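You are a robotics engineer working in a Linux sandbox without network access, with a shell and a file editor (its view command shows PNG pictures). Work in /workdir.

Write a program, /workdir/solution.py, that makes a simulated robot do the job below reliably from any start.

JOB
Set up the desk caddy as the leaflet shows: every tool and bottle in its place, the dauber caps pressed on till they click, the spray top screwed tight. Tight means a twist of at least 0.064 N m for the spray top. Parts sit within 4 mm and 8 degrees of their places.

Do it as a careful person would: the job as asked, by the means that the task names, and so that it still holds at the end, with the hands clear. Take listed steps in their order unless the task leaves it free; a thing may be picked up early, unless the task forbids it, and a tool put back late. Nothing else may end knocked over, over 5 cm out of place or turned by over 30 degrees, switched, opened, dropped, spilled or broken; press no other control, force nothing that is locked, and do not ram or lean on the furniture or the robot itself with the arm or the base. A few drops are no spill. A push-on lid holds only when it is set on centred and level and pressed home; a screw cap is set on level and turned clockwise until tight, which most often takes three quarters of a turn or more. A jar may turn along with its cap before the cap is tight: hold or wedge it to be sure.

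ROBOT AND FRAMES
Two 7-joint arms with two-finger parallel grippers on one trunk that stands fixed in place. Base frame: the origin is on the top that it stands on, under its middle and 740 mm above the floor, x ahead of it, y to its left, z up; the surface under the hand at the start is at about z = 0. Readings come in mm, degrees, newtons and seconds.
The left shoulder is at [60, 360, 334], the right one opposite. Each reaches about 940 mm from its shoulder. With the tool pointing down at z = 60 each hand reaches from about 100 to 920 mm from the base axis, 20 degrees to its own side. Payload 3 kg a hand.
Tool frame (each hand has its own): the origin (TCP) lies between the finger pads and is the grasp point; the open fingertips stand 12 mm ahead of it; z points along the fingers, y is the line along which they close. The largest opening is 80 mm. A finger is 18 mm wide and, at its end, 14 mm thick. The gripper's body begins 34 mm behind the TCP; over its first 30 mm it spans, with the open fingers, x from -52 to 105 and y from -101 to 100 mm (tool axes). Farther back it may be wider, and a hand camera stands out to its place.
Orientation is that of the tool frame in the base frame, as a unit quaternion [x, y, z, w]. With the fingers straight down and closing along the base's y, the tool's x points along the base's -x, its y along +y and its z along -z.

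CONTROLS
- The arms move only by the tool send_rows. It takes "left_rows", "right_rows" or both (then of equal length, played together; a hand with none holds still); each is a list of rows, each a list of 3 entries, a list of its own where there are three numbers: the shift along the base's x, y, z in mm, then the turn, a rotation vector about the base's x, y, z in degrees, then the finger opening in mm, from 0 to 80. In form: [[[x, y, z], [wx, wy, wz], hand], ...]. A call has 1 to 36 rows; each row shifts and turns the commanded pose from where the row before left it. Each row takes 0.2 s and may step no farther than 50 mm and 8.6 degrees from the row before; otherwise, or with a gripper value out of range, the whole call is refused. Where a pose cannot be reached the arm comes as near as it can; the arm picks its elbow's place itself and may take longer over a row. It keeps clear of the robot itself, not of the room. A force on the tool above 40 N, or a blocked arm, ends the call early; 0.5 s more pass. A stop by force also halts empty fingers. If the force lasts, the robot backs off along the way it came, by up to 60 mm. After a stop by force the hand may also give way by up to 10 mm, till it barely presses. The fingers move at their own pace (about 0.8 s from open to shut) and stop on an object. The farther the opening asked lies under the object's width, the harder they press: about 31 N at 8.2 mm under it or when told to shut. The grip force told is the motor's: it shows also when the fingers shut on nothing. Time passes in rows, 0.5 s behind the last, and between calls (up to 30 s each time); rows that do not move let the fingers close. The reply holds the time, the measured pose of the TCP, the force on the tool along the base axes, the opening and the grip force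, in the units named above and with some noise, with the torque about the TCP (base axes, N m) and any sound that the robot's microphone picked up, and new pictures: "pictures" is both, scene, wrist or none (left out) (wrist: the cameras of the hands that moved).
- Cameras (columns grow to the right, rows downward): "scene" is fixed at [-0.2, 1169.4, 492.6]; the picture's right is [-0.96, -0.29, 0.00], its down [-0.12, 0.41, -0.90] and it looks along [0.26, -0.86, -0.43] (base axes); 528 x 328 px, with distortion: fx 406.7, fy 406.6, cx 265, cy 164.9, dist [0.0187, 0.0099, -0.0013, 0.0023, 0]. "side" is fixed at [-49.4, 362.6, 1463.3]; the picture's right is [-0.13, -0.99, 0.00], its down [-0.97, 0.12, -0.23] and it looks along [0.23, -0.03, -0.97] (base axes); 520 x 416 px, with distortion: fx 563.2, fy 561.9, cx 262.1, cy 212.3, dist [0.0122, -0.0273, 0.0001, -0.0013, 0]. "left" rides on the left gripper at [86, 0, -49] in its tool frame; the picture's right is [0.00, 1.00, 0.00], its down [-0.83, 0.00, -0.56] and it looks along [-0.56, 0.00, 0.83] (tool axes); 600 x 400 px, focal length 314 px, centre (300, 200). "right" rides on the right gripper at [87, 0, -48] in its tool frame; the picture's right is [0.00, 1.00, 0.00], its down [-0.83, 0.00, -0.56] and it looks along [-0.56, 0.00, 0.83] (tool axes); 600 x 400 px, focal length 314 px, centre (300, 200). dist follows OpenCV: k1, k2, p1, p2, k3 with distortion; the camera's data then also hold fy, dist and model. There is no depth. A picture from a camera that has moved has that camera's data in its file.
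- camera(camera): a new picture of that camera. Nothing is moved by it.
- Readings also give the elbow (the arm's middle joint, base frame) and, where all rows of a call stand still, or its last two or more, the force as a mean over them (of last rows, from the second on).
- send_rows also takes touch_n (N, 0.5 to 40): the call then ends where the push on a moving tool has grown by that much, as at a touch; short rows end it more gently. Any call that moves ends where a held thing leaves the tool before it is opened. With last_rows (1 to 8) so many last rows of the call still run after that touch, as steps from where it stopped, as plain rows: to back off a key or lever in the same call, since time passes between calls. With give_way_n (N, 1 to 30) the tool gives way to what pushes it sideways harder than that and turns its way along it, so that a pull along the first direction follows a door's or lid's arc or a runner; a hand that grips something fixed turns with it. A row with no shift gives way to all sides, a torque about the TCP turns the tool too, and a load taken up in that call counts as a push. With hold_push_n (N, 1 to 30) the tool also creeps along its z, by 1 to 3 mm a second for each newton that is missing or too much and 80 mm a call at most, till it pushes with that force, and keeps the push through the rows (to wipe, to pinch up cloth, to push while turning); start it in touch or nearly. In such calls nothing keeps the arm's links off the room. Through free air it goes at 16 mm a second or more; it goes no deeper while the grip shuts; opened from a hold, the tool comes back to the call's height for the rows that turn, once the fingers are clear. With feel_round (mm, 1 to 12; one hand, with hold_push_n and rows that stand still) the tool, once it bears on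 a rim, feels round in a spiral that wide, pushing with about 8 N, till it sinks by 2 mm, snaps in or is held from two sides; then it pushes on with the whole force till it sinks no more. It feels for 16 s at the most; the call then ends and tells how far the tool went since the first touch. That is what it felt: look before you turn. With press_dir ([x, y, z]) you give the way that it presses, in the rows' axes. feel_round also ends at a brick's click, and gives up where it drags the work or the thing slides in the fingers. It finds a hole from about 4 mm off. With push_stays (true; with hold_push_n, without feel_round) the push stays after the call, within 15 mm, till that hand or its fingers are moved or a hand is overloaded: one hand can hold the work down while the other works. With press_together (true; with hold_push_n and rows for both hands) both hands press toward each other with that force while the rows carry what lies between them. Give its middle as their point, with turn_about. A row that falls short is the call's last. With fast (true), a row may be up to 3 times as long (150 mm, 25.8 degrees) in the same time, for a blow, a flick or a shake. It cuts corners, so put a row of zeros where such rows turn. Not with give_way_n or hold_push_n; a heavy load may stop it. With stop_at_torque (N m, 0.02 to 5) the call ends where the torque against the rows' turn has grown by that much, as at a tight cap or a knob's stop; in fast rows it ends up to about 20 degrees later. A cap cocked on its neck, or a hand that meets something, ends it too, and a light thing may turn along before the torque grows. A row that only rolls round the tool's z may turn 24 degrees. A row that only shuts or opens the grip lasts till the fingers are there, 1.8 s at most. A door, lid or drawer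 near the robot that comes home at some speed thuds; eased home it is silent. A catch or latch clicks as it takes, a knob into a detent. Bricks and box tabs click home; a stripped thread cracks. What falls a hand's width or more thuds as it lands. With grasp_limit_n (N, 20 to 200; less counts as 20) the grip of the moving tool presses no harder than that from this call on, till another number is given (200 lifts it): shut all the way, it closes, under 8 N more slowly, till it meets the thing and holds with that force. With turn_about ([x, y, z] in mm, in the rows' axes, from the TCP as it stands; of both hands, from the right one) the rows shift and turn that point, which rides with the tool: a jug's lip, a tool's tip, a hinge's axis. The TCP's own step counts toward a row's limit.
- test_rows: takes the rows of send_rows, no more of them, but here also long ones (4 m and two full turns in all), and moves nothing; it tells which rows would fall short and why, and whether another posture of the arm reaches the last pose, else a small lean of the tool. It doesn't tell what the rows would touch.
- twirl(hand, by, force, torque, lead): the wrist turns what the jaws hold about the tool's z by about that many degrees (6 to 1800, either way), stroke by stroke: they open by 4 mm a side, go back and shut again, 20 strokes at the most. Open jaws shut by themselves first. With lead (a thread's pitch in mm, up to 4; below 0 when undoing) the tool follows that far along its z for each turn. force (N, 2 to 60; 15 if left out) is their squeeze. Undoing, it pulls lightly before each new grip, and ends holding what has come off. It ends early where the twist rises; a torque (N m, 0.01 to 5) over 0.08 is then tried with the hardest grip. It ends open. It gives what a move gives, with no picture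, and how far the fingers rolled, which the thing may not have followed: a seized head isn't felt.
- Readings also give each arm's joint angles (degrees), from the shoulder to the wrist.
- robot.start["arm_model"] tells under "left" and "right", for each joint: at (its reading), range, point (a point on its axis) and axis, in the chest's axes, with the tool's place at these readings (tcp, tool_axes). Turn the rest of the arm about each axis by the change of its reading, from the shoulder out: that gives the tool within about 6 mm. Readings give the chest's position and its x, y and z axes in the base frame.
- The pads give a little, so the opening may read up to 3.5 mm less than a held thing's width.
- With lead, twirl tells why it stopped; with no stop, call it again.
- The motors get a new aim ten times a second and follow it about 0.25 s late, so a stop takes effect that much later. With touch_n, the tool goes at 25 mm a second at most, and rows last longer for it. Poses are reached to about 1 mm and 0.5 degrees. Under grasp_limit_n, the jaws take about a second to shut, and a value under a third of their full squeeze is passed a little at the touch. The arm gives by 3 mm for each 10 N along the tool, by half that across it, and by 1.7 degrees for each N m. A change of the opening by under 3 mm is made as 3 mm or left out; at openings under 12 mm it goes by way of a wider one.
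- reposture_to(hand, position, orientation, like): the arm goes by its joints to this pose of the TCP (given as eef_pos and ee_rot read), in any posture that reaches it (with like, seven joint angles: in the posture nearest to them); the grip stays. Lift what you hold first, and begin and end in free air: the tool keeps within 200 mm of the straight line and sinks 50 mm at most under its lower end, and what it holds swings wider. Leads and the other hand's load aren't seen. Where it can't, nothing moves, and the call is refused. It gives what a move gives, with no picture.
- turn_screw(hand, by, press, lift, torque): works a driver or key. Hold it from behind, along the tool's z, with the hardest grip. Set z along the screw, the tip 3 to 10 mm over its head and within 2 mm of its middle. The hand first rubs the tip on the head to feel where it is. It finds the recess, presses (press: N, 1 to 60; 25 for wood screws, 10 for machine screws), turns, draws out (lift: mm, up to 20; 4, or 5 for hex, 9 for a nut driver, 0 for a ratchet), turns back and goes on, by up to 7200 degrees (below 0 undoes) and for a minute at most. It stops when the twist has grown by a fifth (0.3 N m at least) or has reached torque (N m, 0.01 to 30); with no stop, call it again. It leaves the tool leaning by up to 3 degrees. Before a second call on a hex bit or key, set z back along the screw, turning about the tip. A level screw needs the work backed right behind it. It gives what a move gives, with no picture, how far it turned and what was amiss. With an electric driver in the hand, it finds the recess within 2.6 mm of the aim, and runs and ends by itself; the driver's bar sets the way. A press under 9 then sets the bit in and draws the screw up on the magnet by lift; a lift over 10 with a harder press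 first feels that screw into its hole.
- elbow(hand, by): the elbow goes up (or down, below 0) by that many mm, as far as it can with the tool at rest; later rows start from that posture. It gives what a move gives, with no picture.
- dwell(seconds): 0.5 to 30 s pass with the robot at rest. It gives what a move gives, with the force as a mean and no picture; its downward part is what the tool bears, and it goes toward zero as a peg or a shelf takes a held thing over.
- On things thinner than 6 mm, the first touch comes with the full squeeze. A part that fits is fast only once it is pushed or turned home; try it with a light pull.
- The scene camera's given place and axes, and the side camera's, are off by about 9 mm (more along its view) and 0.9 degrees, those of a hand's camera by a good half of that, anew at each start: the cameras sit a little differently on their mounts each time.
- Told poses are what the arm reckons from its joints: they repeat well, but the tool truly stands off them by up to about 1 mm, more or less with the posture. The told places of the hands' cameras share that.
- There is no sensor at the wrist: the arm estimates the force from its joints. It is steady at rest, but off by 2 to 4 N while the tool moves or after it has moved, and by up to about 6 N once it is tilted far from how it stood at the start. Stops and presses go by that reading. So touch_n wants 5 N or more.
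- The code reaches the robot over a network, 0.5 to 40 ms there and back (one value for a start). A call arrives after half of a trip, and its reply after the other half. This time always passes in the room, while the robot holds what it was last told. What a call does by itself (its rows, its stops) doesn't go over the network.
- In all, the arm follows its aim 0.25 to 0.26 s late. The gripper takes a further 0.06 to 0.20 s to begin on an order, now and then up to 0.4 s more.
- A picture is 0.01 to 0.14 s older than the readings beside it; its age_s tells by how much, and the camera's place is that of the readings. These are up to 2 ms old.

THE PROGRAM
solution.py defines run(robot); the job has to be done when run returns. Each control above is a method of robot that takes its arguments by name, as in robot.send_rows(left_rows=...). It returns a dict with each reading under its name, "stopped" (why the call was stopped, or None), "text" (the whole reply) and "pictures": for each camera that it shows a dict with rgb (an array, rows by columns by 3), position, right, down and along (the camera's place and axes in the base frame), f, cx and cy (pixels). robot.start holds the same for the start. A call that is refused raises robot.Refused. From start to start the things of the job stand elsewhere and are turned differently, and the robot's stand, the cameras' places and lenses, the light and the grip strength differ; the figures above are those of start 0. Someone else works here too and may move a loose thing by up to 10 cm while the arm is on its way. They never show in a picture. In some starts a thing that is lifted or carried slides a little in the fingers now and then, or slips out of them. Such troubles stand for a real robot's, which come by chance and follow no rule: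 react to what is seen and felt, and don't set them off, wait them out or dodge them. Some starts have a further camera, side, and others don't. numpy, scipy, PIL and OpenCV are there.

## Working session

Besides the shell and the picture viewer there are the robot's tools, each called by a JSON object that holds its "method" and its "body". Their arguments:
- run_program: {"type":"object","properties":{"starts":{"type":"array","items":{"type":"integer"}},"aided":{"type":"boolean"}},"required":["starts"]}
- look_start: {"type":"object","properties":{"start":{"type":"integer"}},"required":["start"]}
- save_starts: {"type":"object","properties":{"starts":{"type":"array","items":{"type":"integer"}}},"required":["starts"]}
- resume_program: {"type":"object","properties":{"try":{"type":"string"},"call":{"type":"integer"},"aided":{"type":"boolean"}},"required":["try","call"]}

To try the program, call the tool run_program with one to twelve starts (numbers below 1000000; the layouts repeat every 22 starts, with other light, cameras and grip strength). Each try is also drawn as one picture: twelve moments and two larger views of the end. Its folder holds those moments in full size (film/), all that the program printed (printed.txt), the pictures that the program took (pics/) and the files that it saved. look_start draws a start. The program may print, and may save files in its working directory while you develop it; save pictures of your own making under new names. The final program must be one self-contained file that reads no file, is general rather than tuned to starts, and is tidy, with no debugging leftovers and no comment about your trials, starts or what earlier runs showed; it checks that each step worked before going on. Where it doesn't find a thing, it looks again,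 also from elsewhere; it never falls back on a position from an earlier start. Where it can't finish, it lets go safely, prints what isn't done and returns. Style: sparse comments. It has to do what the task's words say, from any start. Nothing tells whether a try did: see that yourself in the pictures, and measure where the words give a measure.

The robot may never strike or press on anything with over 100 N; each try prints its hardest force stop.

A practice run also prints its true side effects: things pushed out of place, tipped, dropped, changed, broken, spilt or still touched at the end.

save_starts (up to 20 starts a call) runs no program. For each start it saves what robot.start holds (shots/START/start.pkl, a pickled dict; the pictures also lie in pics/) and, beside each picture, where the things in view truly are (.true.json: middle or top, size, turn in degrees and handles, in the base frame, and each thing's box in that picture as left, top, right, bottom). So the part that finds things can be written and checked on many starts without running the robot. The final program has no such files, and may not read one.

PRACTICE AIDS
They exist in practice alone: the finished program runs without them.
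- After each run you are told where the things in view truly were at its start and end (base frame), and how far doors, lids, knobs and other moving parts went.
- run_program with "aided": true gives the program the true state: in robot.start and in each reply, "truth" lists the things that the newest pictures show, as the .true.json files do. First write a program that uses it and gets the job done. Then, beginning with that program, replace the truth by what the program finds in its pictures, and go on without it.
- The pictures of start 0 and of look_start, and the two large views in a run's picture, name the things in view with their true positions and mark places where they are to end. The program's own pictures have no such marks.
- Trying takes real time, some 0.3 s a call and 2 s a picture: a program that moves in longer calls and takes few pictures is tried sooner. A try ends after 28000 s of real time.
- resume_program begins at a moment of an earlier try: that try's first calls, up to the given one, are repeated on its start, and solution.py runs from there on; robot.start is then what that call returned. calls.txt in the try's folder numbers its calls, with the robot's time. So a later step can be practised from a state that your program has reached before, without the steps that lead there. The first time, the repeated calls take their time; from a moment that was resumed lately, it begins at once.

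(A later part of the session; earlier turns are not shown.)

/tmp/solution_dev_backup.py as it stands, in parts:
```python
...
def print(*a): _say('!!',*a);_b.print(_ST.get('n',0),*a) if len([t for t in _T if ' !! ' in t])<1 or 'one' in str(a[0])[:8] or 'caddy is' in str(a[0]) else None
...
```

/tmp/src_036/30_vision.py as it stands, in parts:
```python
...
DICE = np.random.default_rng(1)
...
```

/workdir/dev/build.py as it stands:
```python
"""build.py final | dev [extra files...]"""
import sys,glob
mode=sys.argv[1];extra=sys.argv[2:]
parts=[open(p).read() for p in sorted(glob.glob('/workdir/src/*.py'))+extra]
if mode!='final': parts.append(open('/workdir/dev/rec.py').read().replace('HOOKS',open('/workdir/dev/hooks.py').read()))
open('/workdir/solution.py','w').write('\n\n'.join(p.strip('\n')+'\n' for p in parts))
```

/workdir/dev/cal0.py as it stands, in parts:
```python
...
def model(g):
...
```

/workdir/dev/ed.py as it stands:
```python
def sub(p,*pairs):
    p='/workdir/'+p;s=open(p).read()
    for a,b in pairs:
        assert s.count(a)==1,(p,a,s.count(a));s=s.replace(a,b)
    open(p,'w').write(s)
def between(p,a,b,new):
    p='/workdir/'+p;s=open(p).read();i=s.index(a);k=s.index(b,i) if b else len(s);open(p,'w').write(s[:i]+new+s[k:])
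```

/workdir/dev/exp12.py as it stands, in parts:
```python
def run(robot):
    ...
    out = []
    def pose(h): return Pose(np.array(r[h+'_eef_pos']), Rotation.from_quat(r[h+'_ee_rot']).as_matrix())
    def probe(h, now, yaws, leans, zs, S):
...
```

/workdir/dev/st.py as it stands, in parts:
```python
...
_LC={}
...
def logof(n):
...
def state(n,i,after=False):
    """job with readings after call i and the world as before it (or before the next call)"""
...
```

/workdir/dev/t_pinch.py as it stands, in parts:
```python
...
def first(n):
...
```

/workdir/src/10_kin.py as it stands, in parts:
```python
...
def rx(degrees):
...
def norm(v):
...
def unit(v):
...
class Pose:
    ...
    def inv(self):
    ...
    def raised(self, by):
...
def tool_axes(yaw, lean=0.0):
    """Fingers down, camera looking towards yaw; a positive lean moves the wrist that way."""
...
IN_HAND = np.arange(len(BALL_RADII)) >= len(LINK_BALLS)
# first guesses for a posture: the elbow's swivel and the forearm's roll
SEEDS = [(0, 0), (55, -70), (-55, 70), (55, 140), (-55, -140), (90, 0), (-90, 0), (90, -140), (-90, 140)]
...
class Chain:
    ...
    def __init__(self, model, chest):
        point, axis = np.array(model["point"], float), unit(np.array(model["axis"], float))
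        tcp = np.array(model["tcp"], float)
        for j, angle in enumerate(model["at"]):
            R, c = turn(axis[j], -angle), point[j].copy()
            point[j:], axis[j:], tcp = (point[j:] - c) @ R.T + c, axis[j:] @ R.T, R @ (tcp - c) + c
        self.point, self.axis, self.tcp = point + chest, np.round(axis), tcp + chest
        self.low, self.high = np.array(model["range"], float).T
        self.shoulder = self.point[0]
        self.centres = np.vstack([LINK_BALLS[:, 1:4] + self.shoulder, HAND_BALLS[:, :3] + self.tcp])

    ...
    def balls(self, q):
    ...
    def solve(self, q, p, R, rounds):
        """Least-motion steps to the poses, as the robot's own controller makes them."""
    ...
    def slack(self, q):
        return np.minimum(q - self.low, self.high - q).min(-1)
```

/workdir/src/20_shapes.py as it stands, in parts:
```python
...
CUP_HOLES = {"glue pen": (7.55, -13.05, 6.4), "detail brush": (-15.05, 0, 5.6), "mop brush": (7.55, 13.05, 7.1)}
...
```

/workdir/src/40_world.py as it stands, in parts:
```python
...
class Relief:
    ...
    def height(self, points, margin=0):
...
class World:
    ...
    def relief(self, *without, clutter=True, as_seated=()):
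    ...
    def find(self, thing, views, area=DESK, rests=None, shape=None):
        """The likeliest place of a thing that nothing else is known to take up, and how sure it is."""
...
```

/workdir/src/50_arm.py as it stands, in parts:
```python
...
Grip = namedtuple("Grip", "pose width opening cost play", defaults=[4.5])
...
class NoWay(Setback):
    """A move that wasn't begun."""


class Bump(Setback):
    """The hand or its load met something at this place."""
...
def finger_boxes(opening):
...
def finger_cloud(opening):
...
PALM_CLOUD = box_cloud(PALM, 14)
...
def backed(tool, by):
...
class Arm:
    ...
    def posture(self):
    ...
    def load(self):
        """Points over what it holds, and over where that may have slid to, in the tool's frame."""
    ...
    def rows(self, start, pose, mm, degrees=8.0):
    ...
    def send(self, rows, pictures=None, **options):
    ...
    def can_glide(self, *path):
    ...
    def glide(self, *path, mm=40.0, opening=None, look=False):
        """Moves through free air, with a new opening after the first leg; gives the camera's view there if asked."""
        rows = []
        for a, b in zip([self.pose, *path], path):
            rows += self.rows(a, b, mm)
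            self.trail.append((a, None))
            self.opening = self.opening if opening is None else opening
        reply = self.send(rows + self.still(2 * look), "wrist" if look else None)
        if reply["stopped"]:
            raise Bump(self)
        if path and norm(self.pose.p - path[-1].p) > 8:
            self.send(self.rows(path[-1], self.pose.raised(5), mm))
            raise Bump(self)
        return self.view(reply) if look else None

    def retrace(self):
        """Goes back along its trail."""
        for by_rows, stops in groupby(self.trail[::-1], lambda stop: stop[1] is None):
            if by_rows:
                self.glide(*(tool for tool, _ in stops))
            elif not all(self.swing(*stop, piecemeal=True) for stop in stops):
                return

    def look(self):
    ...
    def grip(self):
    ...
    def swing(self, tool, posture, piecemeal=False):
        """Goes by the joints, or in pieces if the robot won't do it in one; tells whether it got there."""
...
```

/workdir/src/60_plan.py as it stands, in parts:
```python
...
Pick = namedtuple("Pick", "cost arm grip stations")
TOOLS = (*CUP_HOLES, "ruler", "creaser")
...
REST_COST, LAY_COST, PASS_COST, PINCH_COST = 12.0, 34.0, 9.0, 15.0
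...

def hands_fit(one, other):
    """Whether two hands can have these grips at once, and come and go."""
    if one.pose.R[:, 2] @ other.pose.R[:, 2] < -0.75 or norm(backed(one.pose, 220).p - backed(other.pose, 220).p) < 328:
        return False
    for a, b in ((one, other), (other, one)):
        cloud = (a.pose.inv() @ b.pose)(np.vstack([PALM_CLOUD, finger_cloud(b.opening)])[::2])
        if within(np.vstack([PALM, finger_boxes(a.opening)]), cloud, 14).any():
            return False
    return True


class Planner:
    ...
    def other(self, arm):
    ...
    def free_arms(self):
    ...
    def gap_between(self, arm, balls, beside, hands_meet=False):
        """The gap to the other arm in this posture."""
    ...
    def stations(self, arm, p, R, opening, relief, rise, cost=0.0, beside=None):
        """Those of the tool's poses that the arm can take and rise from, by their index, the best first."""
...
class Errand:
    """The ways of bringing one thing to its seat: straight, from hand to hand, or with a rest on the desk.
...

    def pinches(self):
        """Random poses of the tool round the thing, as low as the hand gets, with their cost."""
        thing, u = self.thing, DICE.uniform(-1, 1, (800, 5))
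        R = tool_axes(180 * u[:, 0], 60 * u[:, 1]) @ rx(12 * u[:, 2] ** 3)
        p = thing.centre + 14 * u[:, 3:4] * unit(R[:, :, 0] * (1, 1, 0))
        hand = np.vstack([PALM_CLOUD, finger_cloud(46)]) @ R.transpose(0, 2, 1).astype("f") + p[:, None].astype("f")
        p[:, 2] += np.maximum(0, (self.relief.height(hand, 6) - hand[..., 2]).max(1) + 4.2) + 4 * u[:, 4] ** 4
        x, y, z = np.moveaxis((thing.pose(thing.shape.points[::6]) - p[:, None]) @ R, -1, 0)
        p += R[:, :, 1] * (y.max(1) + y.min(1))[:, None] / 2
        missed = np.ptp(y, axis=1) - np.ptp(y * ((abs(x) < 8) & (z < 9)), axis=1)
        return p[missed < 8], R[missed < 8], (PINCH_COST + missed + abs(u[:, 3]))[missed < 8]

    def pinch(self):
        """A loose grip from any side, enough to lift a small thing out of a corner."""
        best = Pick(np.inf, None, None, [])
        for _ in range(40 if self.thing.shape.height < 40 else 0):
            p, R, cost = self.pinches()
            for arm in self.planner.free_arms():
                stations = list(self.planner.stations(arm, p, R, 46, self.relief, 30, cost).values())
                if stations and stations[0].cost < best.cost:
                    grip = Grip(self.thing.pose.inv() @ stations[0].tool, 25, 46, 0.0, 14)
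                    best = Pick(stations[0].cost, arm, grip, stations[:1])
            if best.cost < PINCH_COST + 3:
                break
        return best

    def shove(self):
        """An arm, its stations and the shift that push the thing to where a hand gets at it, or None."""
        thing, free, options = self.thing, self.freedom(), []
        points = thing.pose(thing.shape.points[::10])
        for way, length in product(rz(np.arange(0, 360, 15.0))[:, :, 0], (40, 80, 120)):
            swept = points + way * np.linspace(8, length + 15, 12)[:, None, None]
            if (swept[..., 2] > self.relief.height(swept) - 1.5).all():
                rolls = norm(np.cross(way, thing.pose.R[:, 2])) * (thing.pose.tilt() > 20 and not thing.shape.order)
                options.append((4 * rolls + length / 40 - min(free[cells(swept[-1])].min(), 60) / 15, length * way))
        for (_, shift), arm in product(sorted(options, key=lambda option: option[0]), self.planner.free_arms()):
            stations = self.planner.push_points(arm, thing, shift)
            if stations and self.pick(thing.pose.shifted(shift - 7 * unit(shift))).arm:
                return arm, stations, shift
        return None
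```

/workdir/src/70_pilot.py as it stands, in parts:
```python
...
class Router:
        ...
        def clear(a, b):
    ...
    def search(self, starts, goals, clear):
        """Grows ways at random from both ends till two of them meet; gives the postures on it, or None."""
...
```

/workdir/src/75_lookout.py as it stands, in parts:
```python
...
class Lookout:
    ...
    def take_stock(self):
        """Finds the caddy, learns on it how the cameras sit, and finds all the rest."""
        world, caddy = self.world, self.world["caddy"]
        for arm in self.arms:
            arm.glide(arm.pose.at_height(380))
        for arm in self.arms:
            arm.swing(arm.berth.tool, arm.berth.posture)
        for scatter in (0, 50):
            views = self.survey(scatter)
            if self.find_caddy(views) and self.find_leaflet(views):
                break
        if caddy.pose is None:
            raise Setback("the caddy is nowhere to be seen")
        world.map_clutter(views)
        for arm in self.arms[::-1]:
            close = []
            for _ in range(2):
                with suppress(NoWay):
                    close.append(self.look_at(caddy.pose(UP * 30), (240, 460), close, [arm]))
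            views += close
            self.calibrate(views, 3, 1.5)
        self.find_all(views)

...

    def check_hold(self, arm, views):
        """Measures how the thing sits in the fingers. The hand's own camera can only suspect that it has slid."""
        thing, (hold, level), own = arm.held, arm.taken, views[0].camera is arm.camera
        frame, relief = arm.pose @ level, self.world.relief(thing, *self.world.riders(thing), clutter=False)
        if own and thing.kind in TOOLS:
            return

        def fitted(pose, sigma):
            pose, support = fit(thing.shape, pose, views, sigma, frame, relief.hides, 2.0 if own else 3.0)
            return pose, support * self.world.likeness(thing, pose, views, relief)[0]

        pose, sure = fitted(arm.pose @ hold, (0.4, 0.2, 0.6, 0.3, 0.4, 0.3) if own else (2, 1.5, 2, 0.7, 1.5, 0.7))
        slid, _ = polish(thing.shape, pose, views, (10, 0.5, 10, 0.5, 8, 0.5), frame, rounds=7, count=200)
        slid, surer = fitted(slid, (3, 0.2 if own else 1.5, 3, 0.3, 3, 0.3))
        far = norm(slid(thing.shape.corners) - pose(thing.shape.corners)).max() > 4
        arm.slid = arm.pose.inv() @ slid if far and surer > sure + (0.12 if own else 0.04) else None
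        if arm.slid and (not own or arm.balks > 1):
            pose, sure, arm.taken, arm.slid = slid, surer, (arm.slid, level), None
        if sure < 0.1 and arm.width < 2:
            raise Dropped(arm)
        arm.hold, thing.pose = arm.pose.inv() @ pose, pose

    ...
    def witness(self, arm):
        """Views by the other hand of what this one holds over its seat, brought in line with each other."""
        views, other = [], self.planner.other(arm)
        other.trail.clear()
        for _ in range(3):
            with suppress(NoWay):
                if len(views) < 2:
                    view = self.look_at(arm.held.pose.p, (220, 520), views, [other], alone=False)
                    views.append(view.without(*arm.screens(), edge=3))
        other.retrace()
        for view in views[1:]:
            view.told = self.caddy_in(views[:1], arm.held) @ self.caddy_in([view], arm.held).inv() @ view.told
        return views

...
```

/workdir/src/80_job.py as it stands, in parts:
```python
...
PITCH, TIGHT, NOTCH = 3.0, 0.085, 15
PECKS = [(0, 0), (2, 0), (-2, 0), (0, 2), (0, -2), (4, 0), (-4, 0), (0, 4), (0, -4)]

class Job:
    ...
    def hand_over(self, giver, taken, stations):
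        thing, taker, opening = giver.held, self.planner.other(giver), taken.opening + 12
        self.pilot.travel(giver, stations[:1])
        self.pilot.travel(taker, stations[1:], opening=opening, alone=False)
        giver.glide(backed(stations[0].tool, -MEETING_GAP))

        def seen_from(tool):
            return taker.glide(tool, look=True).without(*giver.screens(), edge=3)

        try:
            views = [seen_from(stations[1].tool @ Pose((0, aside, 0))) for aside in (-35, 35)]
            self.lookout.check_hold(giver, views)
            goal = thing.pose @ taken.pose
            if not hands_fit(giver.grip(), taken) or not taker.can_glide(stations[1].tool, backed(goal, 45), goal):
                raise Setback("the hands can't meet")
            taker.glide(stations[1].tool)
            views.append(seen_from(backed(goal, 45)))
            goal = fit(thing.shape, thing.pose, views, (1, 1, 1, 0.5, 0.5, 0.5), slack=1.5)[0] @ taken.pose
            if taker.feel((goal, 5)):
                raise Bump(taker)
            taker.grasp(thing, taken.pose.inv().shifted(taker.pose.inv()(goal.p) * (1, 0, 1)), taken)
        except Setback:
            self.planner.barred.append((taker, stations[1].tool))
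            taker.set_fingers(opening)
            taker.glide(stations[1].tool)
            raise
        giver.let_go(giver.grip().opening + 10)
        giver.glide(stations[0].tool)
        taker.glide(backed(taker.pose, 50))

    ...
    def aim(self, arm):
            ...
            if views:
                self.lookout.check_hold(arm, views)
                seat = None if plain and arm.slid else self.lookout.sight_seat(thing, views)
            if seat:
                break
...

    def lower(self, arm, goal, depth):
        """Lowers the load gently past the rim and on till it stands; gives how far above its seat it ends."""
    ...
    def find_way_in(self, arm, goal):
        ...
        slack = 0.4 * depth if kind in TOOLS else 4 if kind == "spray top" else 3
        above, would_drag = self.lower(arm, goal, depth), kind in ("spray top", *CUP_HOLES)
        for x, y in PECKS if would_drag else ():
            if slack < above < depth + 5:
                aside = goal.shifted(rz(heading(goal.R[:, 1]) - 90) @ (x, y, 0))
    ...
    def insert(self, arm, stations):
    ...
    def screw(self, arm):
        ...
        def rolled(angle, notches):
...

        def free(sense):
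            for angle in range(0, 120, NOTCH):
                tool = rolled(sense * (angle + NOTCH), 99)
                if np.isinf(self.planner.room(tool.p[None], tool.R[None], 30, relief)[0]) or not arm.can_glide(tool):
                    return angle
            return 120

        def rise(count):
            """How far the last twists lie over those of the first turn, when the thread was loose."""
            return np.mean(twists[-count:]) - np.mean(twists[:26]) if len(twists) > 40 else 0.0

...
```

```bash
cd /workdir && python dev/tr.py 038_start333 275 345 | grep -v " find " | cut -c1-200; python - <<'E'
import sys,re; sys.path.insert(0,'/workdir/dev')
from st import *
for run in sorted(glob.glob('/workdir/runs/038*')):
    L=pickle.load(open(run+'/log.pkl','rb'))
    for i,r in enumerate(L):
        if 'passed its limit' in (r.get('stopped') or ''): print(run[-3:],i,list(r['call'][1])[:4],r['stopped'][:120])
E
```

```text
275  hold [ 0.2 0.2 -0.6] [-0.1 -0.2 -0. ] like 0.85 own w 21.8 
275 insert mister left s77 b0 y-45 c1.8
277  travel left [279. 82. 131.] c1.8 q[37, -8, 16, 164, 6, 24, -17]
278  hold [ 0.2 0.4 -0.4] [-0.2 -0.2 -0. ] like 0.84 own w 21.8 
278  sight caddy [0.1 0.4 0. ] 0.1 0.81
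278  aim [ -0.4 -0.1 -49.5] [-0.1 -0.1 0. ] True
279  feel False left [-0. 0.6 0.3] F[-0. 1. -2.]
280  feel True left [ 0.2 -0.1 5.5] F[ 0. -1. -0.]
282  sight mister [ 0.1 -0.4 0. ] -0.0 0.72
282 take scrubber left s39 b15 y0 c2.2 at [ 253.1 -211.3 0. ] y0.0 t0
284  travel left [ 254. -212. 82.] c0.4 q[51, 38, 20, 103, -7, 55, 29]
285  sight scrubber [-0.2 0.4 0. ] -0.0 0.79
287  feel False left [ 0.2 -0.6 -1. ] F[-0. 0. -2.]
289 !! scrubber: it slipped out of the left hand
292 seek scrubber
294  travel left [ 280. -172. 187.] c0.3 q[40, 14, 24, 129, 51, 31, 75]
297  travel left [299. -52. 168.] c2.6 q[30, 2, 31, 148, 43, 21, -85]
298  seek [ 271.9 -208.8 17. ] y55.2 t90
298 take scrubber left s47 b-82 y0 c45.7 at [ 271.9 -208.8 17. ] y55.2 t90
300  travel left [ 311. -234. 63.] c2.6 q[55, 40, 10, 105, 17, 37, 13]
301  sight scrubber [-0.6 0.8 0. ] -0.8 0.74
303  feel False left [ 0.4 0. -0.2] F[-0. 1. -0.]
305  hold [-0. -0.1 -1.3] [ 0. -0.2 0. ] like 0.84 own w 30.5 
305 put_down scrubber left [ 129. -160. 17.] y90.0 t90
307  travel left [ 177. -160. 66.] c0.4 q[76, 26, 0, 128, 16, 29, 63]
308  hold [-0.1 0. -0.7] [-0. -0.1 0.1] like 0.86 own w 30.5 
309  feel True left [ 0.1 -0.5 4.2] F[1. 3. 1.]
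311  sight scrubber [-0.1 0. 0. ] -0.8 0.59
311 take scrubber left s49 b-45 y0 c7.3 at [ 129.5 -160.2 17. ] y89.2 t90
313  travel left [ 179. -161. 57.] c3.0 q[53, 37, 13, 114, 38, 59, 36]
314  sight scrubber [0.8 0.2 0. ] 1.2 0.83
316  feel False left [-0.3 0.1 0.2] F[-0. 0. -0.]
318  hold [-0.2 -0.1 -0.8] [ 0.1 -0.2 -0. ] like 0.85 own w 30.5 
318 insert scrubber left s49 b-45 y-90 c0.9
321  travel left [275. 27. 102.] c1.3 q[47, 20, 22, 132, -36, 72, -194]
322  hold [-0.1 -0.3 0.2] [ 0.1 0. -0.1] like 0.76 own w 30.5 
322  sight caddy [ 1.3 -3.3 0. ] -0.1 0.55
322  aim [ -0.9 0.8 -48.8] [ 0.2 0.3 -0. ] True
323  feel False left [-0.2 -0.1 -0.3] F[-1. -1. -1.]
324  feel True left [-0.2 -0.4 6. ] F[ 1. -1. 0.]
326  sight scrubber [0.7 2.9 0. ] 0.0 0.67
326 take spray top left s10 b75 y0 c28.0 at [ 368.9 -122.6 15. ] y98.1 t105
328  travel left [ 380. -122. 53.] c2.7 q[39, 39, 12, 106, 22, 54, -138]
329  sight spray top [2. 0.3 0. ] 0.0 0.55
331  feel False left [-0.2 -0.2 0.1] F[-3. -0. -0.]
333  hold [ 0.1 -0. -0.6] [-0. 0.1 -0.1] like 0.69 own w 22.0 
333 put_down spray top left [500. 600. 0.] y180.0 t0
335  travel left [500. 590. 57.] c3.2 q[-18, 25, 0, 135, -88, 44, -29]
336  hold [-0. 0.1 -0.3] [-0. 0. 0.1] like 0.87 own w 22.0 suspect [ 4.6 0.4 -0.3]
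337  feel True left [0.3 0.4 7. ] F[ 1. -1. -0.]
339  sight spray top [-0.4 -0.4 0. ] -0.0 0.05
339 take spray top left s18 b0 y0 c4.7 at [496.9 585.1 0. ] y0.0 t0
341  travel left [498. 585. 54.] c0.0 q[-52, 24, 22, 137, -24, 22, -100]
342  sight spray top [-0.2 -0.1 0. ] 0.0 0.59
344  feel False left [-0.1 0.2 0.1] F[ 1. -0. -1.]
333 460 ['left_rows', 'hold_push_n', 'press_dir'] stopped in row 2 (left hand): the force on the tool passed its limit at 41 N (the readings are from after the stop); the
333 461 ['left_rows', 'hold_push_n', 'press_dir', 'turn_about'] stopped in row 2 (left hand): the force on the tool passed its limit at 50 N (the readings are from after the stop); the
333 462 ['left_rows', 'hold_push_n', 'press_dir', 'turn_about'] stopped in row 2 (left hand): the force on the tool passed its limit at 42 N (the readings are from after the stop); the
337 531 ['left_rows'] stopped in row 5 (left hand): the force on the tool passed its limit at 54 N (the readings are from after the stop); the
```

```bash
cd /workdir && python dev/tr.py 038_start333 440 482 | grep -v " find " | cut -c1-130 | awk 'NR<5 || NR>14'; python dev/cl.py 038_start333 458 463 | cut -c1-150; grep -h "  screw" runs/03[678]*/trace.txt | cut -c1-150 | sed 's/.*screw//; s/array//'
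```

```text
440  push [281.8 129.5 89.1] Fz16 Tz0.3 
446  push [283.7 129.4 91.6] Fz18 Tz0.17 
447  push [282.9 129.6 91.3] Fz14 Tz0.34 
448  push [282.9 129.6 91.1] Fz19 Tz0.3 
464  push [283. 126.5 89.3] Fz12 Tz0.24 
465  push [282.5 126.5 89.1] Fz20 Tz0.27 
466  push [281.4 126.6 89.2] Fz18 Tz0.25 
467  push [280.2 126.4 89. ] Fz14 Tz0.18 
468  push [279.7 127. 89.1] Fz24 Tz0.29 
471  sight spray top [-1.9 -1. 0. ] -0.0 0.69
471  screw (True, array([0.11, 0.17, 0.15, 0.17, 0.16, 0.17, 0.27, 0.24]))
471 take dome brush right s38 b0 y0 c2.2 at [304. -94.8 0. ] y0.0 t0
477  travel left [204. 755. 379.] c0.0 q[-70, -24, 0, 137, 0, 68, 0]
479  travel right [303. -95. 77.] c1.2 q[-43, -34, 106, 156, 70, 35, 59]
480  sight dome brush [-0.8 -0.8 0. ] -0.0 0.42
482  feel False left [1. 0.7 0.6] F[0. 1. 1.]
458 send l [2.0, -1.0, -3.0] 14 -> [282.0, 131.0, 90.0] z [0.0, -0.0, -1.0] q [-8, -5, 59, 170, 18, 13, -91] w 29.7 F [1, 0, -1] 
459 send l [0, 0, 0] 1 -> [282.0, 131.0, 90.0] z [0.0, -0.0, -1.0] q [-7, -5, 59, 170, 18, 13, -91] w 21.7 F [1, 0, -1] 
460 send l [0, 0, 0] 5 -> [283.0, 130.0, 90.0] z [-0.0, 0.0, -1.0] q [-8, -4, 59, 169, 17, 14, -90] w 21.7 F [0, 0, 1] stopped in row 2 (left hand): t
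461 send l [0, 0, 0] 2 -> [284.0, 128.0, 90.0] z [-0.01, 0.01, -1.0] q [-8, -4, 58, 169, 15, 14, -95] w 21.8 F [-1, 2, 0] stopped in row 2 (left hand)
462 send l [0, 0, 0] 2 -> [284.0, 127.0, 89.0] z [-0.01, 0.01, -1.0] q [-8, -4, 58, 169, 12, 15, -99] w 22.0 F [-1, 0, 3] stopped in row 2 (left hand)
463 send l [0, 0, 0] 2 -> [284.0, 126.0, 89.0] z [-0.02, 0.02, -1.0] q [-7, -3, 56, 168, 10, 15, -112] w 22.0 F [-4, 6, 22] 
 (True, ([-0.02, -0.  ,  0.  , -0.05, -0.04, -0.  ,  0.08,  0.1 ]))
 (True, ([-0.04, -0.05, -0.05, -0.01, -0.01,  0.05,  0.08]))
 (True, ([-0.23, -0.28, -0.27, -0.24, -0.24, -0.21, -0.16, -0.15]))
 (True, ([-0.03, -0.04, -0.06,  0.02,  0.  ,  0.01,  0.08,  0.12]))
 (True, ([0.19, 0.22, 0.18, 0.19, 0.2 , 0.23, 0.25, 0.27, 0.32, 0.39]))
 (True, ([-0.03, -0.08, -0.04, -0.03, -0.03, -0.04,  0.11,  0.09]))
 (True, ([ 0.05,  0.03, -0.02,  0.02,  0.01,  0.03,  0.12,  0.16]))
 (True, ([0.05, 0.01, 0.01, 0.03, 0.02, 0.07, 0.17]))
 (True, ([-0.01, -0.05, -0.09, -0.05, -0.11, -0.03,  0.01,  0.01,  0.14]))
 (True, ([0.19, 0.15, 0.16, 0.14, 0.19, 0.15, 0.22, 0.28, 0.35]))
 (True, ([-0.  ,  0.03,  0.02,  0.  ,  0.02,  0.02,  0.09,  0.18,  0.12]))
 (True, ([0.12, 0.17, 0.14, 0.2 , 0.14, 0.16, 0.26, 0.25]))
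 (True, ([-0.08, -0.15, -0.17, -0.17, -0.04, -0.06, -0.01,  0.05]))
 (True, ([-0.06, -0.07, -0.06, -0.1 , -0.05, -0.06,  0.02,  0.03]))
 (True, ([0.01, 0.05, 0.04, 0.03, 0.02, 0.04, 0.07, 0.14, 0.15]))
 (True, ([0.11, 0.17, 0.15, 0.17, 0.16, 0.17, 0.27, 0.24]))
 (True, ([-0.1 , -0.08, -0.05, -0.01, -0.04, -0.08,  0.06,  0.08]))
 (True, ([-0.04,  0.  , -0.  , -0.01, -0.02,  0.01,  0.12,  0.11]))
 (True, ([0.03, 0.03, 0.  , 0.03, 0.02, 0.06, 0.11, 0.1 , 0.09, 0.11]))
 (True, ([-0.11, -0.1 , -0.09, -0.11, -0.12, -0.13, -0.04,  0.03,  0.08]))
 (True, ([0.11, 0.14, 0.02, 0.08, 0.05, 0.02, 0.15, 0.26]))
 (True, ([ 0.01, -0.02,  0.02,  0.06,  0.  ,  0.03,  0.11,  0.15,  0.21]))
 (True, ([-0.09, -0.05, -0.02, -0.03, -0.01, -0.03,  0.06,  0.03]))
 (True, ([-0.08, -0.03, -0.1 , -0.11, -0.07, -0.05,  0.06,  0.02]))
```

```bash
cd /workdir && python dev/tr.py 038_start335 195 235 | grep -v " find " | cut -c1-150; for a in "340 612 628" "344 484 497" "351 654 667" "353 655 668"; do set -- $a; python dev/tr.py 038_start$1 $2 $3 | grep -E "hold|test|hand_over|!!" | cut -c1-170; done
```

```text
195  travel left [ 166. -221. 82.] c1.0 q[64, 30, 14, 121, 16, 27, -88]
196  sight scrubber [ 1.2 -0. 0. ] -0.0 0.72
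198  feel False left [-0.3 0.1 0.1] F[-1. -0. 3.]
200  hold [-0.2 0.7 -0.5] [-0.4 0.1 0.1] like 0.79 own w 31.1 
200 insert scrubber left s50 b-15 y-150 c0.4
202  travel left [276. 24. 105.] c0.4 q[44, 7, 15, 148, -17, 39, -199]
203  hold [-0.2 -0.3 -0.7] [ 0.2 0.1 -0. ] like 0.83 own w 31.1 
203  sight caddy [-0.8 -1.1 0. ] -0.1 0.80
203  aim [ -2.1 -1. -48.9] [-0.2 0.7 -0. ] True
204  feel False left [-0.2 -0.3 0.3] F[ 0. -0. 2.]
205  feel True left [1. 0.3 5.7] F[-1. 0. 2.]
207  sight scrubber [0.6 0.8 0. ] 0.0 0.68
207 take spray top left s4 b126 y-260 c18.0 at [442.5 -31.6 15. ] y-176.6 t105
209  travel left [443. -26. 46.] c18.0 q[55, 34, -7, 115, -14, 48, -46]
210  sight spray top [-1.8 1.2 0. ] -3.9 0.72
212  feel False left [ 0.2 -0.2 -0.8] F[-1. -0. 2.]
214  hold [ 0.3 0.3 -0.1] [-0.1 0. 0. ] like 0.79 own w 24.8 
214 abandon spray top
214 put_down spray top left [ 480. -143.6 15. ] y0.0 t105
216  odd {'heard': 'thud'}
218 seek spray top
220  travel left [424. -23. 188.] c0.8 q[58, 14, -8, 121, -16, 58, -42]
223  travel left [248. -82. 164.] c2.5 q[88, 22, 1, 130, -70, 82, -28]
224  seek [ 412.1 -154.4 15. ] y-12.1 t105
224 take spray top left s14 b-90 y0 c40.0 at [ 412.1 -154.4 15. ] y-12.1 t105
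226  travel left [ 409. -169. 50.] c0.0 q[56, 43, 4, 97, -16, 52, -32]
227  sight spray top [0.1 0.2 0. ] 1.1 0.51
229  feel False left [0.1 0. 0.6] F[-1. 0. 4.]
231  hold [-0.2 0.1 -0.5] [-0. -0. 0.] like 0.42 own w 22.0 
231 put_down spray top left [ 496.4 -160. 15. ] y-90.0 t105
233  travel left [ 482. -159. 56.] c0.1 q[40, 42, 12, 103, -40, 31, -98]
234  hold [-0.3 0.1 -0.7] [-0. 0. -0.] like 0.55 own w 22.0 
235  feel True left [ 0.3 -0.4 4.2] F[-2. -0. 2.]
623  hold [ 6.9 -1. 1.9] [-0.5 -0.8 0.1] like 0.64 wit2 w 11.5 SLID 
625 !! mop brush: the hands can't meet
625 hand_over mop brush left s57 b91 y-255 -> s106 b-60 y45
492  hold [-0.3 0.3 1.8] [ 0. 0.1 -0.1] like 0.91 wit2 w 17.2 
494 !! creaser: the hands can't meet
494 hand_over creaser left s61 b-90 y-270 -> s114 b15 y0
662  hold [ 1.5 -0.8 -0.6] [ 0.2 6. -1.6] like 0.81 wit2 w 11.6 SLID 
664 !! mop brush: the hands can't meet
664 hand_over mop brush right s51 b84 y-255 -> s100 b45 y-90
664  hold [-2.5 0.3 -6.1] [ 0.6 -1.6 0.4] like 0.79 wit2 w 11.1 SLID 
666 !! mop brush: the hands can't meet
666 hand_over mop brush left s56 b-88 y-134 -> s100 b45 y-135
```

```bash
cd /workdir && cat > /tmp/e.py <<'E'
import sys,re; sys.path.insert(0,'/workdir/dev')
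from st import *
import st
np.set_printoptions(suppress=True,precision=1,linewidth=200)
for run in sorted(glob.glob('/workdir/runs/03[678]*/log.pkl')):
    n=run.split('/')[-2];T=open(run.replace('log.pkl','trace.txt')).read().split('\n')
    ks=[k for k,l in enumerate(T) if "cap: it won't go in" in l]
    if not ks: continue
    L=logof(n)
    for k in ks:
        k0=max(x for x in range(k) if ' insert ' in T[x]);seg=T[k0:k]
        i=int([l for l in seg if ' push ' in l][0].split()[0]);r=L[i];h=list(r['call'][1])[0][:-5]
        aim=[l for l in seg if ' aim ' in l][-1].split('aim')[1]
        txt=[v for kk,v in r.items() if 'search' in kk or 'felt' in kk or 'feel' in kk]
        fe=[re.search(r'left (\[.*?\])',l)[1] for l in seg if ' feel ' in l]
        print(n[-3:],i,re.search(r'(left|right) s.*',T[k0])[0],'|',aim[-5:],fe,'moved',np.array(r[h+'_eef_pos'])-L[i-1][h+'_eef_pos'],'%.0fs'%(r['clock']-L[i-1]['clock']),(r['stopped'] or '')[:0],re.sub(r'\s+',' ',r['text'][r['text'].find('ound')-20:][:130]) if 'ound' in r['text'] else '')
    st._LC.clear()
E
OMP_NUM_THREADS=1 python /tmp/e.py
```

```text
296 284 right s17 b-15 y-270 c3.0 |  True ['[-0.2 -0.1  0.1]', '[-0.7  0.3 11.9]', '[-0.4 -1.  11. ]'] moved [ 1.9  0.6 -0.6] 17s  
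299 222 left s14 b-0 y-15 c3.0 |  True ['[-0.6 -0.5  5. ]', '[-0.2  0.5 18.9]'] moved [ 0.  -3.3 -0.2] 17s  
299 229 left s14 b-0 y-15 c3.0 |  True ['[ 0.3 -0.9  4.8]', '[-0.2  0.4 18.8]'] moved [-0.5 -3.3 -0.1] 17s  
299 236 left s14 b-0 y-15 c3.0 |  True ['[ 0.7 -0.4  4.9]', '[ 0.3  1.  18.8]'] moved [ 0.6 -0.8  0.4] 17s  
299 243 left s14 b-0 y-15 c3.0 |  True ['[ 0.1 -1.   4.7]', '[ 0.1  0.5 18.7]'] moved [-0.6 -0.4  0.8] 17s  
299 250 left s14 b-0 y-15 c3.0 |  True ['[ 0.6 -0.1  4.8]', '[ 0.3  0.1 18.8]'] moved [ 8.7 -0.3  0.6] 17s  
299 257 left s14 b-0 y-15 c3.0 |  True ['[0.2 0.1 4.9]', '[-0.6 -0.2 18.8]'] moved [ 0.3 -0.6  0.4] 17s  
299 264 left s14 b-0 y-15 c3.0 |  True ['[0.4 0.4 4.9]', '[-1.3  0.5 19. ]'] moved [ 0.5 -0.6  0. ] 17s  
299 721 left s14 b-0 y-135 c3.0 |  True ['[-0.   0.   4.9]', '[ 0.5 -0.8 18.7]'] moved [-0.6  0.6  0.4] 17s  
299 728 left s14 b-0 y-135 c3.0 |  True ['[0.4 0.1 5.2]', '[-0.3  0.1 19.1]'] moved [-0.3 -1.   0.2] 17s  
299 735 left s14 b-0 y-135 c3.0 |  True ['[0.7 0.5 5.2]', '[ 0.8 -0.7 18.9]'] moved [-0.1 -0.5  0.2] 17s  
299 742 left s14 b-0 y-135 c3.0 |  True ['[ 0.7 -0.2  4.8]', '[-0.3  0.7 18.8]'] moved [ 0.2 -0.2 -0.1] 17s  
329 229 right s14 b0 y-180 c7.0 |  True ['[ 0.6 -0.1  0.2]', '[ 0.6 -0.4 12.6]', '[ 0.3  0.2 10.1]'] moved [-3.  -2.3 -1.9] 17s  
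335 101 left s14 b-0 y-165 c3.9 |  True ['[0.1 0.6 0.2]', '[ 0.4 -0.  11.7]', '[-0.2  0.2 12.4]'] moved [-5.3 -2.2  0.6] 17s  
340 190 right s18 b-15 y-240 c3.0 |  True ['[-0.1  0.5 -0.1]', '[ 0.5  0.5 12.1]', '[ 0.2 -0.4 12.1]'] moved [ 0.2 -1.5 -0.3] 17s  
352 158 left s18 b30 y30 c3.0 |  True ['[ 0.2 -0.2  0.4]', '[ 0.  -0.  12.3]', '[-1.1  0.  10.2]'] moved [ 0.   0.8 -1.1] 17s  
353 193 right s15 b0 y-225 c3.0 |  True ['[ 0.2  0.8 -0.2]', '[ 0.5  0.3 12.1]', '[-0.3  0.4 12.4]'] moved [-0.7  2.6  0.2] 17s  
```

```bash
cd /workdir && cat > /tmp/e.py <<'E'
import sys; sys.path.insert(0,'/workdir/dev')
from ed import *
sub('src/10_kin.py',
("""        self.low, self.high = np.array(model["range"], float).T
""","""        self.low, self.high = np.array(model["range"], float).T
        self.low[3] = max(self.low[3], STRETCHED)
"""),
("""        return np.minimum(q - self.low, self.high - q).min(-1)""",
"""        \"\"\"Degrees to the nearest joint's end. The elbow folds less far with the forearm rolled to the side.\"\"\"
        fold = self.high[3] - 9 * np.exp(-((abs(q[..., 4]) - 110) / 40) ** 2) - q[..., 3]
        return np.minimum(np.minimum(q - self.low, self.high - q).min(-1), fold)"""),
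("# first guesses for a posture","STRETCHED = 28\n# first guesses for a posture"))
sub('src/50_arm.py',
('''    """A move that wasn't begun."""''','''    """A move that the arm can't make."""'''),
("""            self.send(self.rows(path[-1], self.pose.raised(5), mm))
            raise Bump(self)
""","""            raise NoWay(f"the {self.name} hand falls short")
"""),
("""            if by_rows:
                self.glide(*(tool for tool, _ in stops))
            elif not all(self.swing(*stop, piecemeal=True) for stop in stops):
                return
""","""            if by_rows:
                self.glide(*(tool for tool, _ in stops))
            elif not all(self.swing(*stop, piecemeal=True) for stop in stops):
                raise NoWay(f"the {self.name} hand can't go back")
"""))
sub('src/75_lookout.py',
("        other.retrace()\n","        with suppress(NoWay):\n            other.retrace()\n"),
('''        """Measures how the thing sits in the fingers. The hand's own camera can only suspect that it has slid."""
''','''        """Measures how the thing sits in the fingers. The hand's own camera mostly just suspects that it has slid."""
'''),
("""        if own and thing.kind in TOOLS:
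            return
""","""        long = thing.kind in TOOLS
        if own and long and not over_seat:
            return
"""),
("def check_hold(self, arm, views):","def check_hold(self, arm, views, over_seat=False):"),
("""        pose, sure = fitted(arm.pose @ hold, (0.4, 0.2, 0.6, 0.3, 0.4, 0.3) if own else (2, 1.5, 2, 0.7, 1.5, 0.7))
""","""        sigma = (2, 1.5, 2, 0.7, 1.5, 0.7) if not own else (0.4, 0.2, 0.6, 0.3 + 0.4 * long, 0.4 + long, 0.3)
        pose, sure = fitted(arm.pose @ hold, sigma)
"""),
("        if arm.slid and (not own or arm.balks > 1):","        if arm.slid and (not own or long or arm.balks > 1):"))
sub('src/60_plan.py',
("def hands_fit(one, other):","def hands_fit(one, other, room=14):"),
("""    if one.pose.R[:, 2] @ other.pose.R[:, 2] < -0.75 or norm(backed(one.pose, 220).p - backed(other.pose, 220).p) < 328:
""","""    wrists = norm(backed(one.pose, 220).p - backed(other.pose, 220).p)
    if one.pose.R[:, 2] @ other.pose.R[:, 2] < -0.75 or wrists < 300 + 2 * room:
"""),
("finger_boxes(a.opening)]), cloud, 14)","finger_boxes(a.opening)]), cloud, room)"))
between('src/60_plan.py',"    def pinches(self):","    def shove(self):",'''    def pinches(self, u):
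        """A pose of the tool round the thing for each row of numbers, as low as the hand gets there, and its cost."""
        thing, R = self.thing, tool_axes(180 * u[:, 0], 60 * u[:, 1]) @ rx(12 * u[:, 2] ** 3)
        p = thing.centre + 14 * u[:, 3:4] * unit(R[:, :, 0] * (1, 1, 0))
        hand = np.vstack([PALM_CLOUD, finger_cloud(46)]) @ R.transpose(0, 2, 1).astype("f") + p[:, None].astype("f")
        p[:, 2] += np.maximum(0, (self.relief.height(hand, 6) - hand[..., 2]).max(1) + 4.1) + 4 * u[:, 4] ** 4
        x, y, z = np.moveaxis((thing.pose(thing.shape.points[::6]) - p[:, None]) @ R, -1, 0)
        p += R[:, :, 1] * (y.max(1) + y.min(1))[:, None] / 2
        between = np.mean((abs(x) < 9) & (z < 11), axis=1)
        askew = abs(np.sin(2 * np.arccos(R[:, :, 1] @ thing.pose.R[:, 2])))
        return p, R, np.where(between > 0.08, PINCH_COST + np.maximum(0, 0.5 - between) * 40 + 8 * askew, np.inf)

    def pinch(self):
        """A loose grip from any side, enough to lift a small thing out of a corner."""
        best, numbers = Pick(np.inf, None, None, []), {}
        for spread in np.geomspace(0.5, 0.02, 30) if self.thing.shape.height < 40 else ():
            u = DICE.uniform(-1, 1, (800, 5))
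            for k, (_, middle) in enumerate(numbers.values()):
                u[k::4] = np.clip(middle + spread * u[k::4], -1, 1)
            p, R, cost = self.pinches(u)
            for arm in self.planner.free_arms():
                cost[cost > best.cost] = np.inf
                for k, station in islice(self.planner.stations(arm, p, R, 46, self.relief, 30, cost).items(), 1):
                    if station.cost < numbers.get(arm, (np.inf,))[0]:
                        numbers[arm] = station.cost, u[k]
                    if station.cost < best.cost:
                        best = Pick(station.cost, arm, Grip(self.thing.pose.inv() @ station.tool, 25, 46, 0.0, 14), [station])
            if best.cost < PINCH_COST + 3:
                break
        return best

''')
sub('src/60_plan.py',("""            for arm in self.planner.free_arms():
                cost[cost > best.cost] = np.inf
""","""            cost[cost > best.cost] = np.inf
            for arm in self.planner.free_arms():
"""))
sub('src/80_job.py',
("if not hands_fit(giver.grip(), taken) or","if not hands_fit(giver.grip(), taken, 7) or"),
("                self.lookout.check_hold(arm, views)\n                seat","                self.lookout.check_hold(arm, views, over_seat=True)\n                seat"),
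("""        above, would_drag = self.lower(arm, goal, depth), kind in ("spray top", *CUP_HOLES)
        for x, y in PECKS if would_drag else ():
""","""        above, would_drag = self.lower(arm, goal, depth), kind in ("spray top", *TOOLS)
        for x, y in PECKS if would_drag else ():
"""),
("PECKS = [(0, 0), (2, 0), (-2, 0), (0, 2), (0, -2), (4, 0), (-4, 0), (0, 4), (0, -4)]",
 "PECKS = [(0, 0), (1.7, 0), (-1.7, 0), (0, 2), (0, -2), (3.4, 0), (-3.4, 0), (0, 4), (0, -4)]"),
("""        def free(sense):
            for angle in range(0, 120, NOTCH):
                tool = rolled(sense * (angle + NOTCH), 99)
                if np.isinf(self.planner.room(tool.p[None], tool.R[None], 30, relief)[0]) or not arm.can_glide(tool):
                    return angle
            return 120
""","""        def free(sense):
            q = arm.posture[None]
            for angle in range(0, 120, NOTCH):
                tool = rolled(sense * (angle + NOTCH), 99)
                q[:, 6] += sense * NOTCH * arm.chain.roll_sense
                room = self.planner.room(tool.p[None], tool.R[None], 30, relief)[0]
                if np.isinf(room) or not arm.chain.low[6] + 4 < q[0, 6] < arm.chain.high[6] - 4 or not arm.can_glide(tool):
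                    return angle
            return 120
"""))
E
python /tmp/e.py; python dev/cl.py 038_start337 318 325 | cut -c1-120; python - <<'E'
import sys; sys.path.insert(0,'/workdir/dev')
from st import *
j=state('038_start337',320)
for a in j.arms: print(a.chain.axis.tolist(), [k for k in j.rec if 'allow' in k], [j.rec[k] for k in j.rec if 'allow' in k])
E
```

```text
321 send l [0, 0, 0] 5 -> [288.0, 25.0, 97.0] z [0.0, -0.0, -1.0] q [-29, 34, 75, 150, -62, 38, -146] w 22.3 F [-1, 3, 1
322 send l [0, 0, 0] 2 -> [288.0, 25.0, 97.0] z [0.0, -0.0, -1.0] q [-30, 37, 76, 150, -64, 40, -160] w 22.3 F [-1, 3, 1
323 send l [0, 0, 0] 2 -> [288.0, 25.0, 96.0] z [0.0, -0.0, -1.0] q [-31, 39, 76, 149, -66, 42, -174] w 22.3 F [-1, 2, 1
324 send l [0, 0, 0] 2 -> [287.0, 25.0, 96.0] z [0.0, 0.0, -1.0] q [-31, 41, 77, 149, -68, 44, -188] w 22.3 F [-1, 2, 17
325 send l [0, 0, 0] 2 -> [287.0, 25.0, 96.0] z [0.0, -0.0, -1.0] q [-32, 43, 77, 149, -70, 45, -202] w 22.3 F [-1, 2, 1
[[0.0, 0.0, -1.0], [-0.0, 1.0, -0.0], [0.0, -0.0, -1.0], [0.0, 1.0, 0.0], [0.0, -0.0, -1.0], [-0.0, 1.0, 0.0], [0.0, 0.0, -1.0]] [] []
[[0.0, 0.0, 1.0], [-0.0, 1.0, -0.0], [0.0, -0.0, 1.0], [-0.0, 1.0, 0.0], [0.0, -0.0, 1.0], [-0.0, 1.0, 0.0], [0.0, -0.0, 1.0]] [] []
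```

```bash
cd /workdir && cat > /tmp/e.py <<'E'
import sys; sys.path.insert(0,'/workdir/dev')
from ed import *
between('src/80_job.py',"        def free(sense):","        def rise(count):",'''        def free(sense):
            chain = arm.chain
            for angle in range(NOTCH, 121, NOTCH):
                tool, wrist = rolled(sense * angle, 99), arm.posture[6] - sense * angle * chain.axis[6, 2]
                room = self.planner.room(tool.p[None], tool.R[None], 30, relief)[0]
                if np.isinf(room) or not chain.low[6] + 2 < wrist < chain.high[6] - 2 or not arm.can_glide(tool):
                    return angle - NOTCH
            return 120

''')
E
python /tmp/e.py; cat > dev/t_pinch2.py <<'E'
import sys; sys.path.insert(0,'/workdir/dev')
from t_pinch import *
from fake import gd
for n,name in (('038_start344','spray top'),('036_start300','spray top'),('036_start308','first cap'),('036_start309','third cap')):
    j=first(n);W=j.world;t=W[name]
    for rep in range(2):
        t0=time.time();e=Errand(j.planner,t);pk=e.pinch()
        if not pk.arm: print(n,None);continue
        T=pk.stations[0].tool;x,y,z=T.inv()(t.pose(t.shape.points)).T
        print(n,name,t.centre,pk.arm.name,'%.1f'%pk.cost,T.p,T.R[:,2]*100,T.R[:,0]*100,'between %.2f'%np.mean((abs(x)<9)&(z<11)),'cos %.2f'%(T.R[:,1]@t.pose.R[:,2]),pk.stations[0].posture,'%.0fs'%(time.time()-t0))
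E
sed -i 's/^from fake import gd$//' dev/t_pinch2.py; OMP_NUM_THREADS=1 python dev/t_pinch2.py
```

```text
038_start344 spray top [192. 340.  11.] left 40.0 [198. 341.  21.] [-31.  -0. -95.] [ 95.  -0. -31.] between 0.38 cos 0.95 [  38.   33.  -46.  163. -119.  -24.  -68.] 22s
038_start344 spray top [192. 340.  11.] left 36.9 [199. 341.  22.] [-32.   2. -95.] [ 92.  26. -30.] between 0.38 cos 0.99 [  42.   34.  -48.  163. -119.  -25.  -52.] 17s
036_start300 spray top [191. 340.  11.] left 40.9 [200. 340.  24.] [-32.   0. -95.] [ 95.  -0. -32.] between 0.21 cos 0.95 [  40.   33.  -47.  163. -119.  -25.  -67.] 27s
036_start300 spray top [191. 340.  11.] left 41.0 [200. 340.  24.] [-32.  -0. -95.] [ 95.  -0. -32.] between 0.21 cos 0.95 [  40.   33.  -47.  163. -120.  -25.  -68.] 27s
036_start308 first cap [ 94. -10.  10.] right 22.1 [100.  -9.  19.] [-76.  -5. -65.] [-64.  -5.  76.] between 0.37 cos -0.00 [ 60.  27.   7. 143.  53.  53.  14.] 22s
036_start308 first cap [ 94. -10.  10.] right 22.1 [100. -10.  19.] [-76.   0. -65.] [-65.   0.  76.] between 0.37 cos -0.00 [ 59.  26.   7. 144.  57.  52.  13.] 23s
036_start309 third cap [304.  61.  10.] left 18.7 [302.  62.  19.] [-50.  30. -81.] [-70.  41.  58.] between 0.36 cos 0.00 [ 45.  28.   2. 132.  10.  54.   8.] 12s
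036_start309 third cap [304.  61.  10.] right 19.2 [304.  61.  16.] [  -2.    1. -100.] [ 94. -35.  -2.] between 0.35 cos 0.00 [  59.   28.    1.  137.    2.   15. -102.] 9s
```

```bash
cd /workdir && cat > /tmp/f.py <<'E'
import sys; sys.path.insert(0,'/workdir/dev')
from t_pinch import *
j=first('038_start344');W=j.world;t=W['spray top'];P=j.planner
for a in j.arms:
    P.free_arms=lambda:[a]
    e=Errand(P,t);pk=e.pinch()
    if not pk.arm: print(a.name,None);continue
    s=pk.stations[0];T=s.tool;x,y,z=T.inv()(t.pose(t.shape.points)).T
    hi=a.chain.solve(s.posture[None],T.raised(30).p[None],T.R[None],5)[0]
    print(a.name,'%.1f strain %.1f'%(pk.cost,s.strain),T.p,T.R[:,2]*100,'between %.2f'%np.mean((abs(x)<9)&(z<11)),s.posture,hi,a.chain.slack(hi),P.gap_between(a,a.chain.balls(s.posture[None]),P.other(a).far_berth.posture))
E
OMP_NUM_THREADS=1 python /tmp/f.py
```

```text
left 40.2 strain 8.0 [198. 341.  21.] [-31.   0. -95.] between 0.38 [  38.   33.  -46.  163. -119.  -24.  -68.] [[  50.   30.  -56.  164. -128.  -28.  -59.]] [3.] [434.]
right 42.6 strain 13.0 [201. 340.  23.] [-31.   7. -95.] between 0.25 [ 34.  77.  58.  79. -49.  56. -98.] [[ 33.  74.  60.  81. -48.  57. -98.]] [25.] [30.]
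```

```bash
cd /workdir && python dev/build.py dev && python -c "
import ast;ast.parse(open('/workdir/solution.py').read())" && python -m pyflakes solution.py 2>/dev/null | head; cat dev/t_plan2.py | head -70; rm -rf runs/03[1-3]*/pics runs/0[0-2]*/film; df -h /workdir | tail -1
```

```text
"""decision logic only: teleports things; t_plan2.py run,run"""
import sys; sys.path.insert(0,'/workdir/dev')
from t_pinch import *
for n in sys.argv[1:]:
    j=first(n);W=j.world;P=j.planner;out=[];t0=time.time()
    from fake import setq
    for a in j.arms: a.held=None;setq(a,a.berth.posture)
    W.explain_clutter(W['leaflet'])
    def away(t):
        E=Errand(P,t);t.pose=t.shape.resting(t.shape.rests[0]).shifted(next(E.free_spots()));t.host=None
    seat=[False]
    def take(t,pk):
        out.append((f'{t.name[:5]}:{pk.arm.name[0]}{pk.cost:.0f}/{pk.stations[0].cost:.0f}'+'P'*(pk.grip.play>5)+'A'*(not seat[-1])) if pk.cost>15 or not seat[-1] else '')
        if seat[-1] and pk.grip.play<5: t.pose,t.host,t.fast=W.seat(t),W[SEATS[t.name].host],True
        else: away(t)
    def shove(t,a,s,sh): out.append(f'shove {t.name}');t.pose=t.pose.shifted(sh)
    step=j.step
    def step2(t,to):
        seat.append(to)
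        try: return step(t,to)
        except Setback as e: out.append(f'!!{t.name}');raise
        finally: seat.pop()
    def seek(t): raise Impasse('unseen')
    j.take,j.shove,j.step,j.abandon=take,shove,step2,lambda a:0;j.lookout.take_stock=j.lookout.inspect=lambda:0;j.lookout.seek=seek
    import io,contextlib
    with contextlib.redirect_stdout(io.StringIO()): j.work()
    print(n[-3:],'L%d'%(int(n.split('start')[1])%22),'%.0fs'%(time.time()-t0),*filter(None,out),flush=True)
/dev/vda        252G  7.2G   74G   9% /
```

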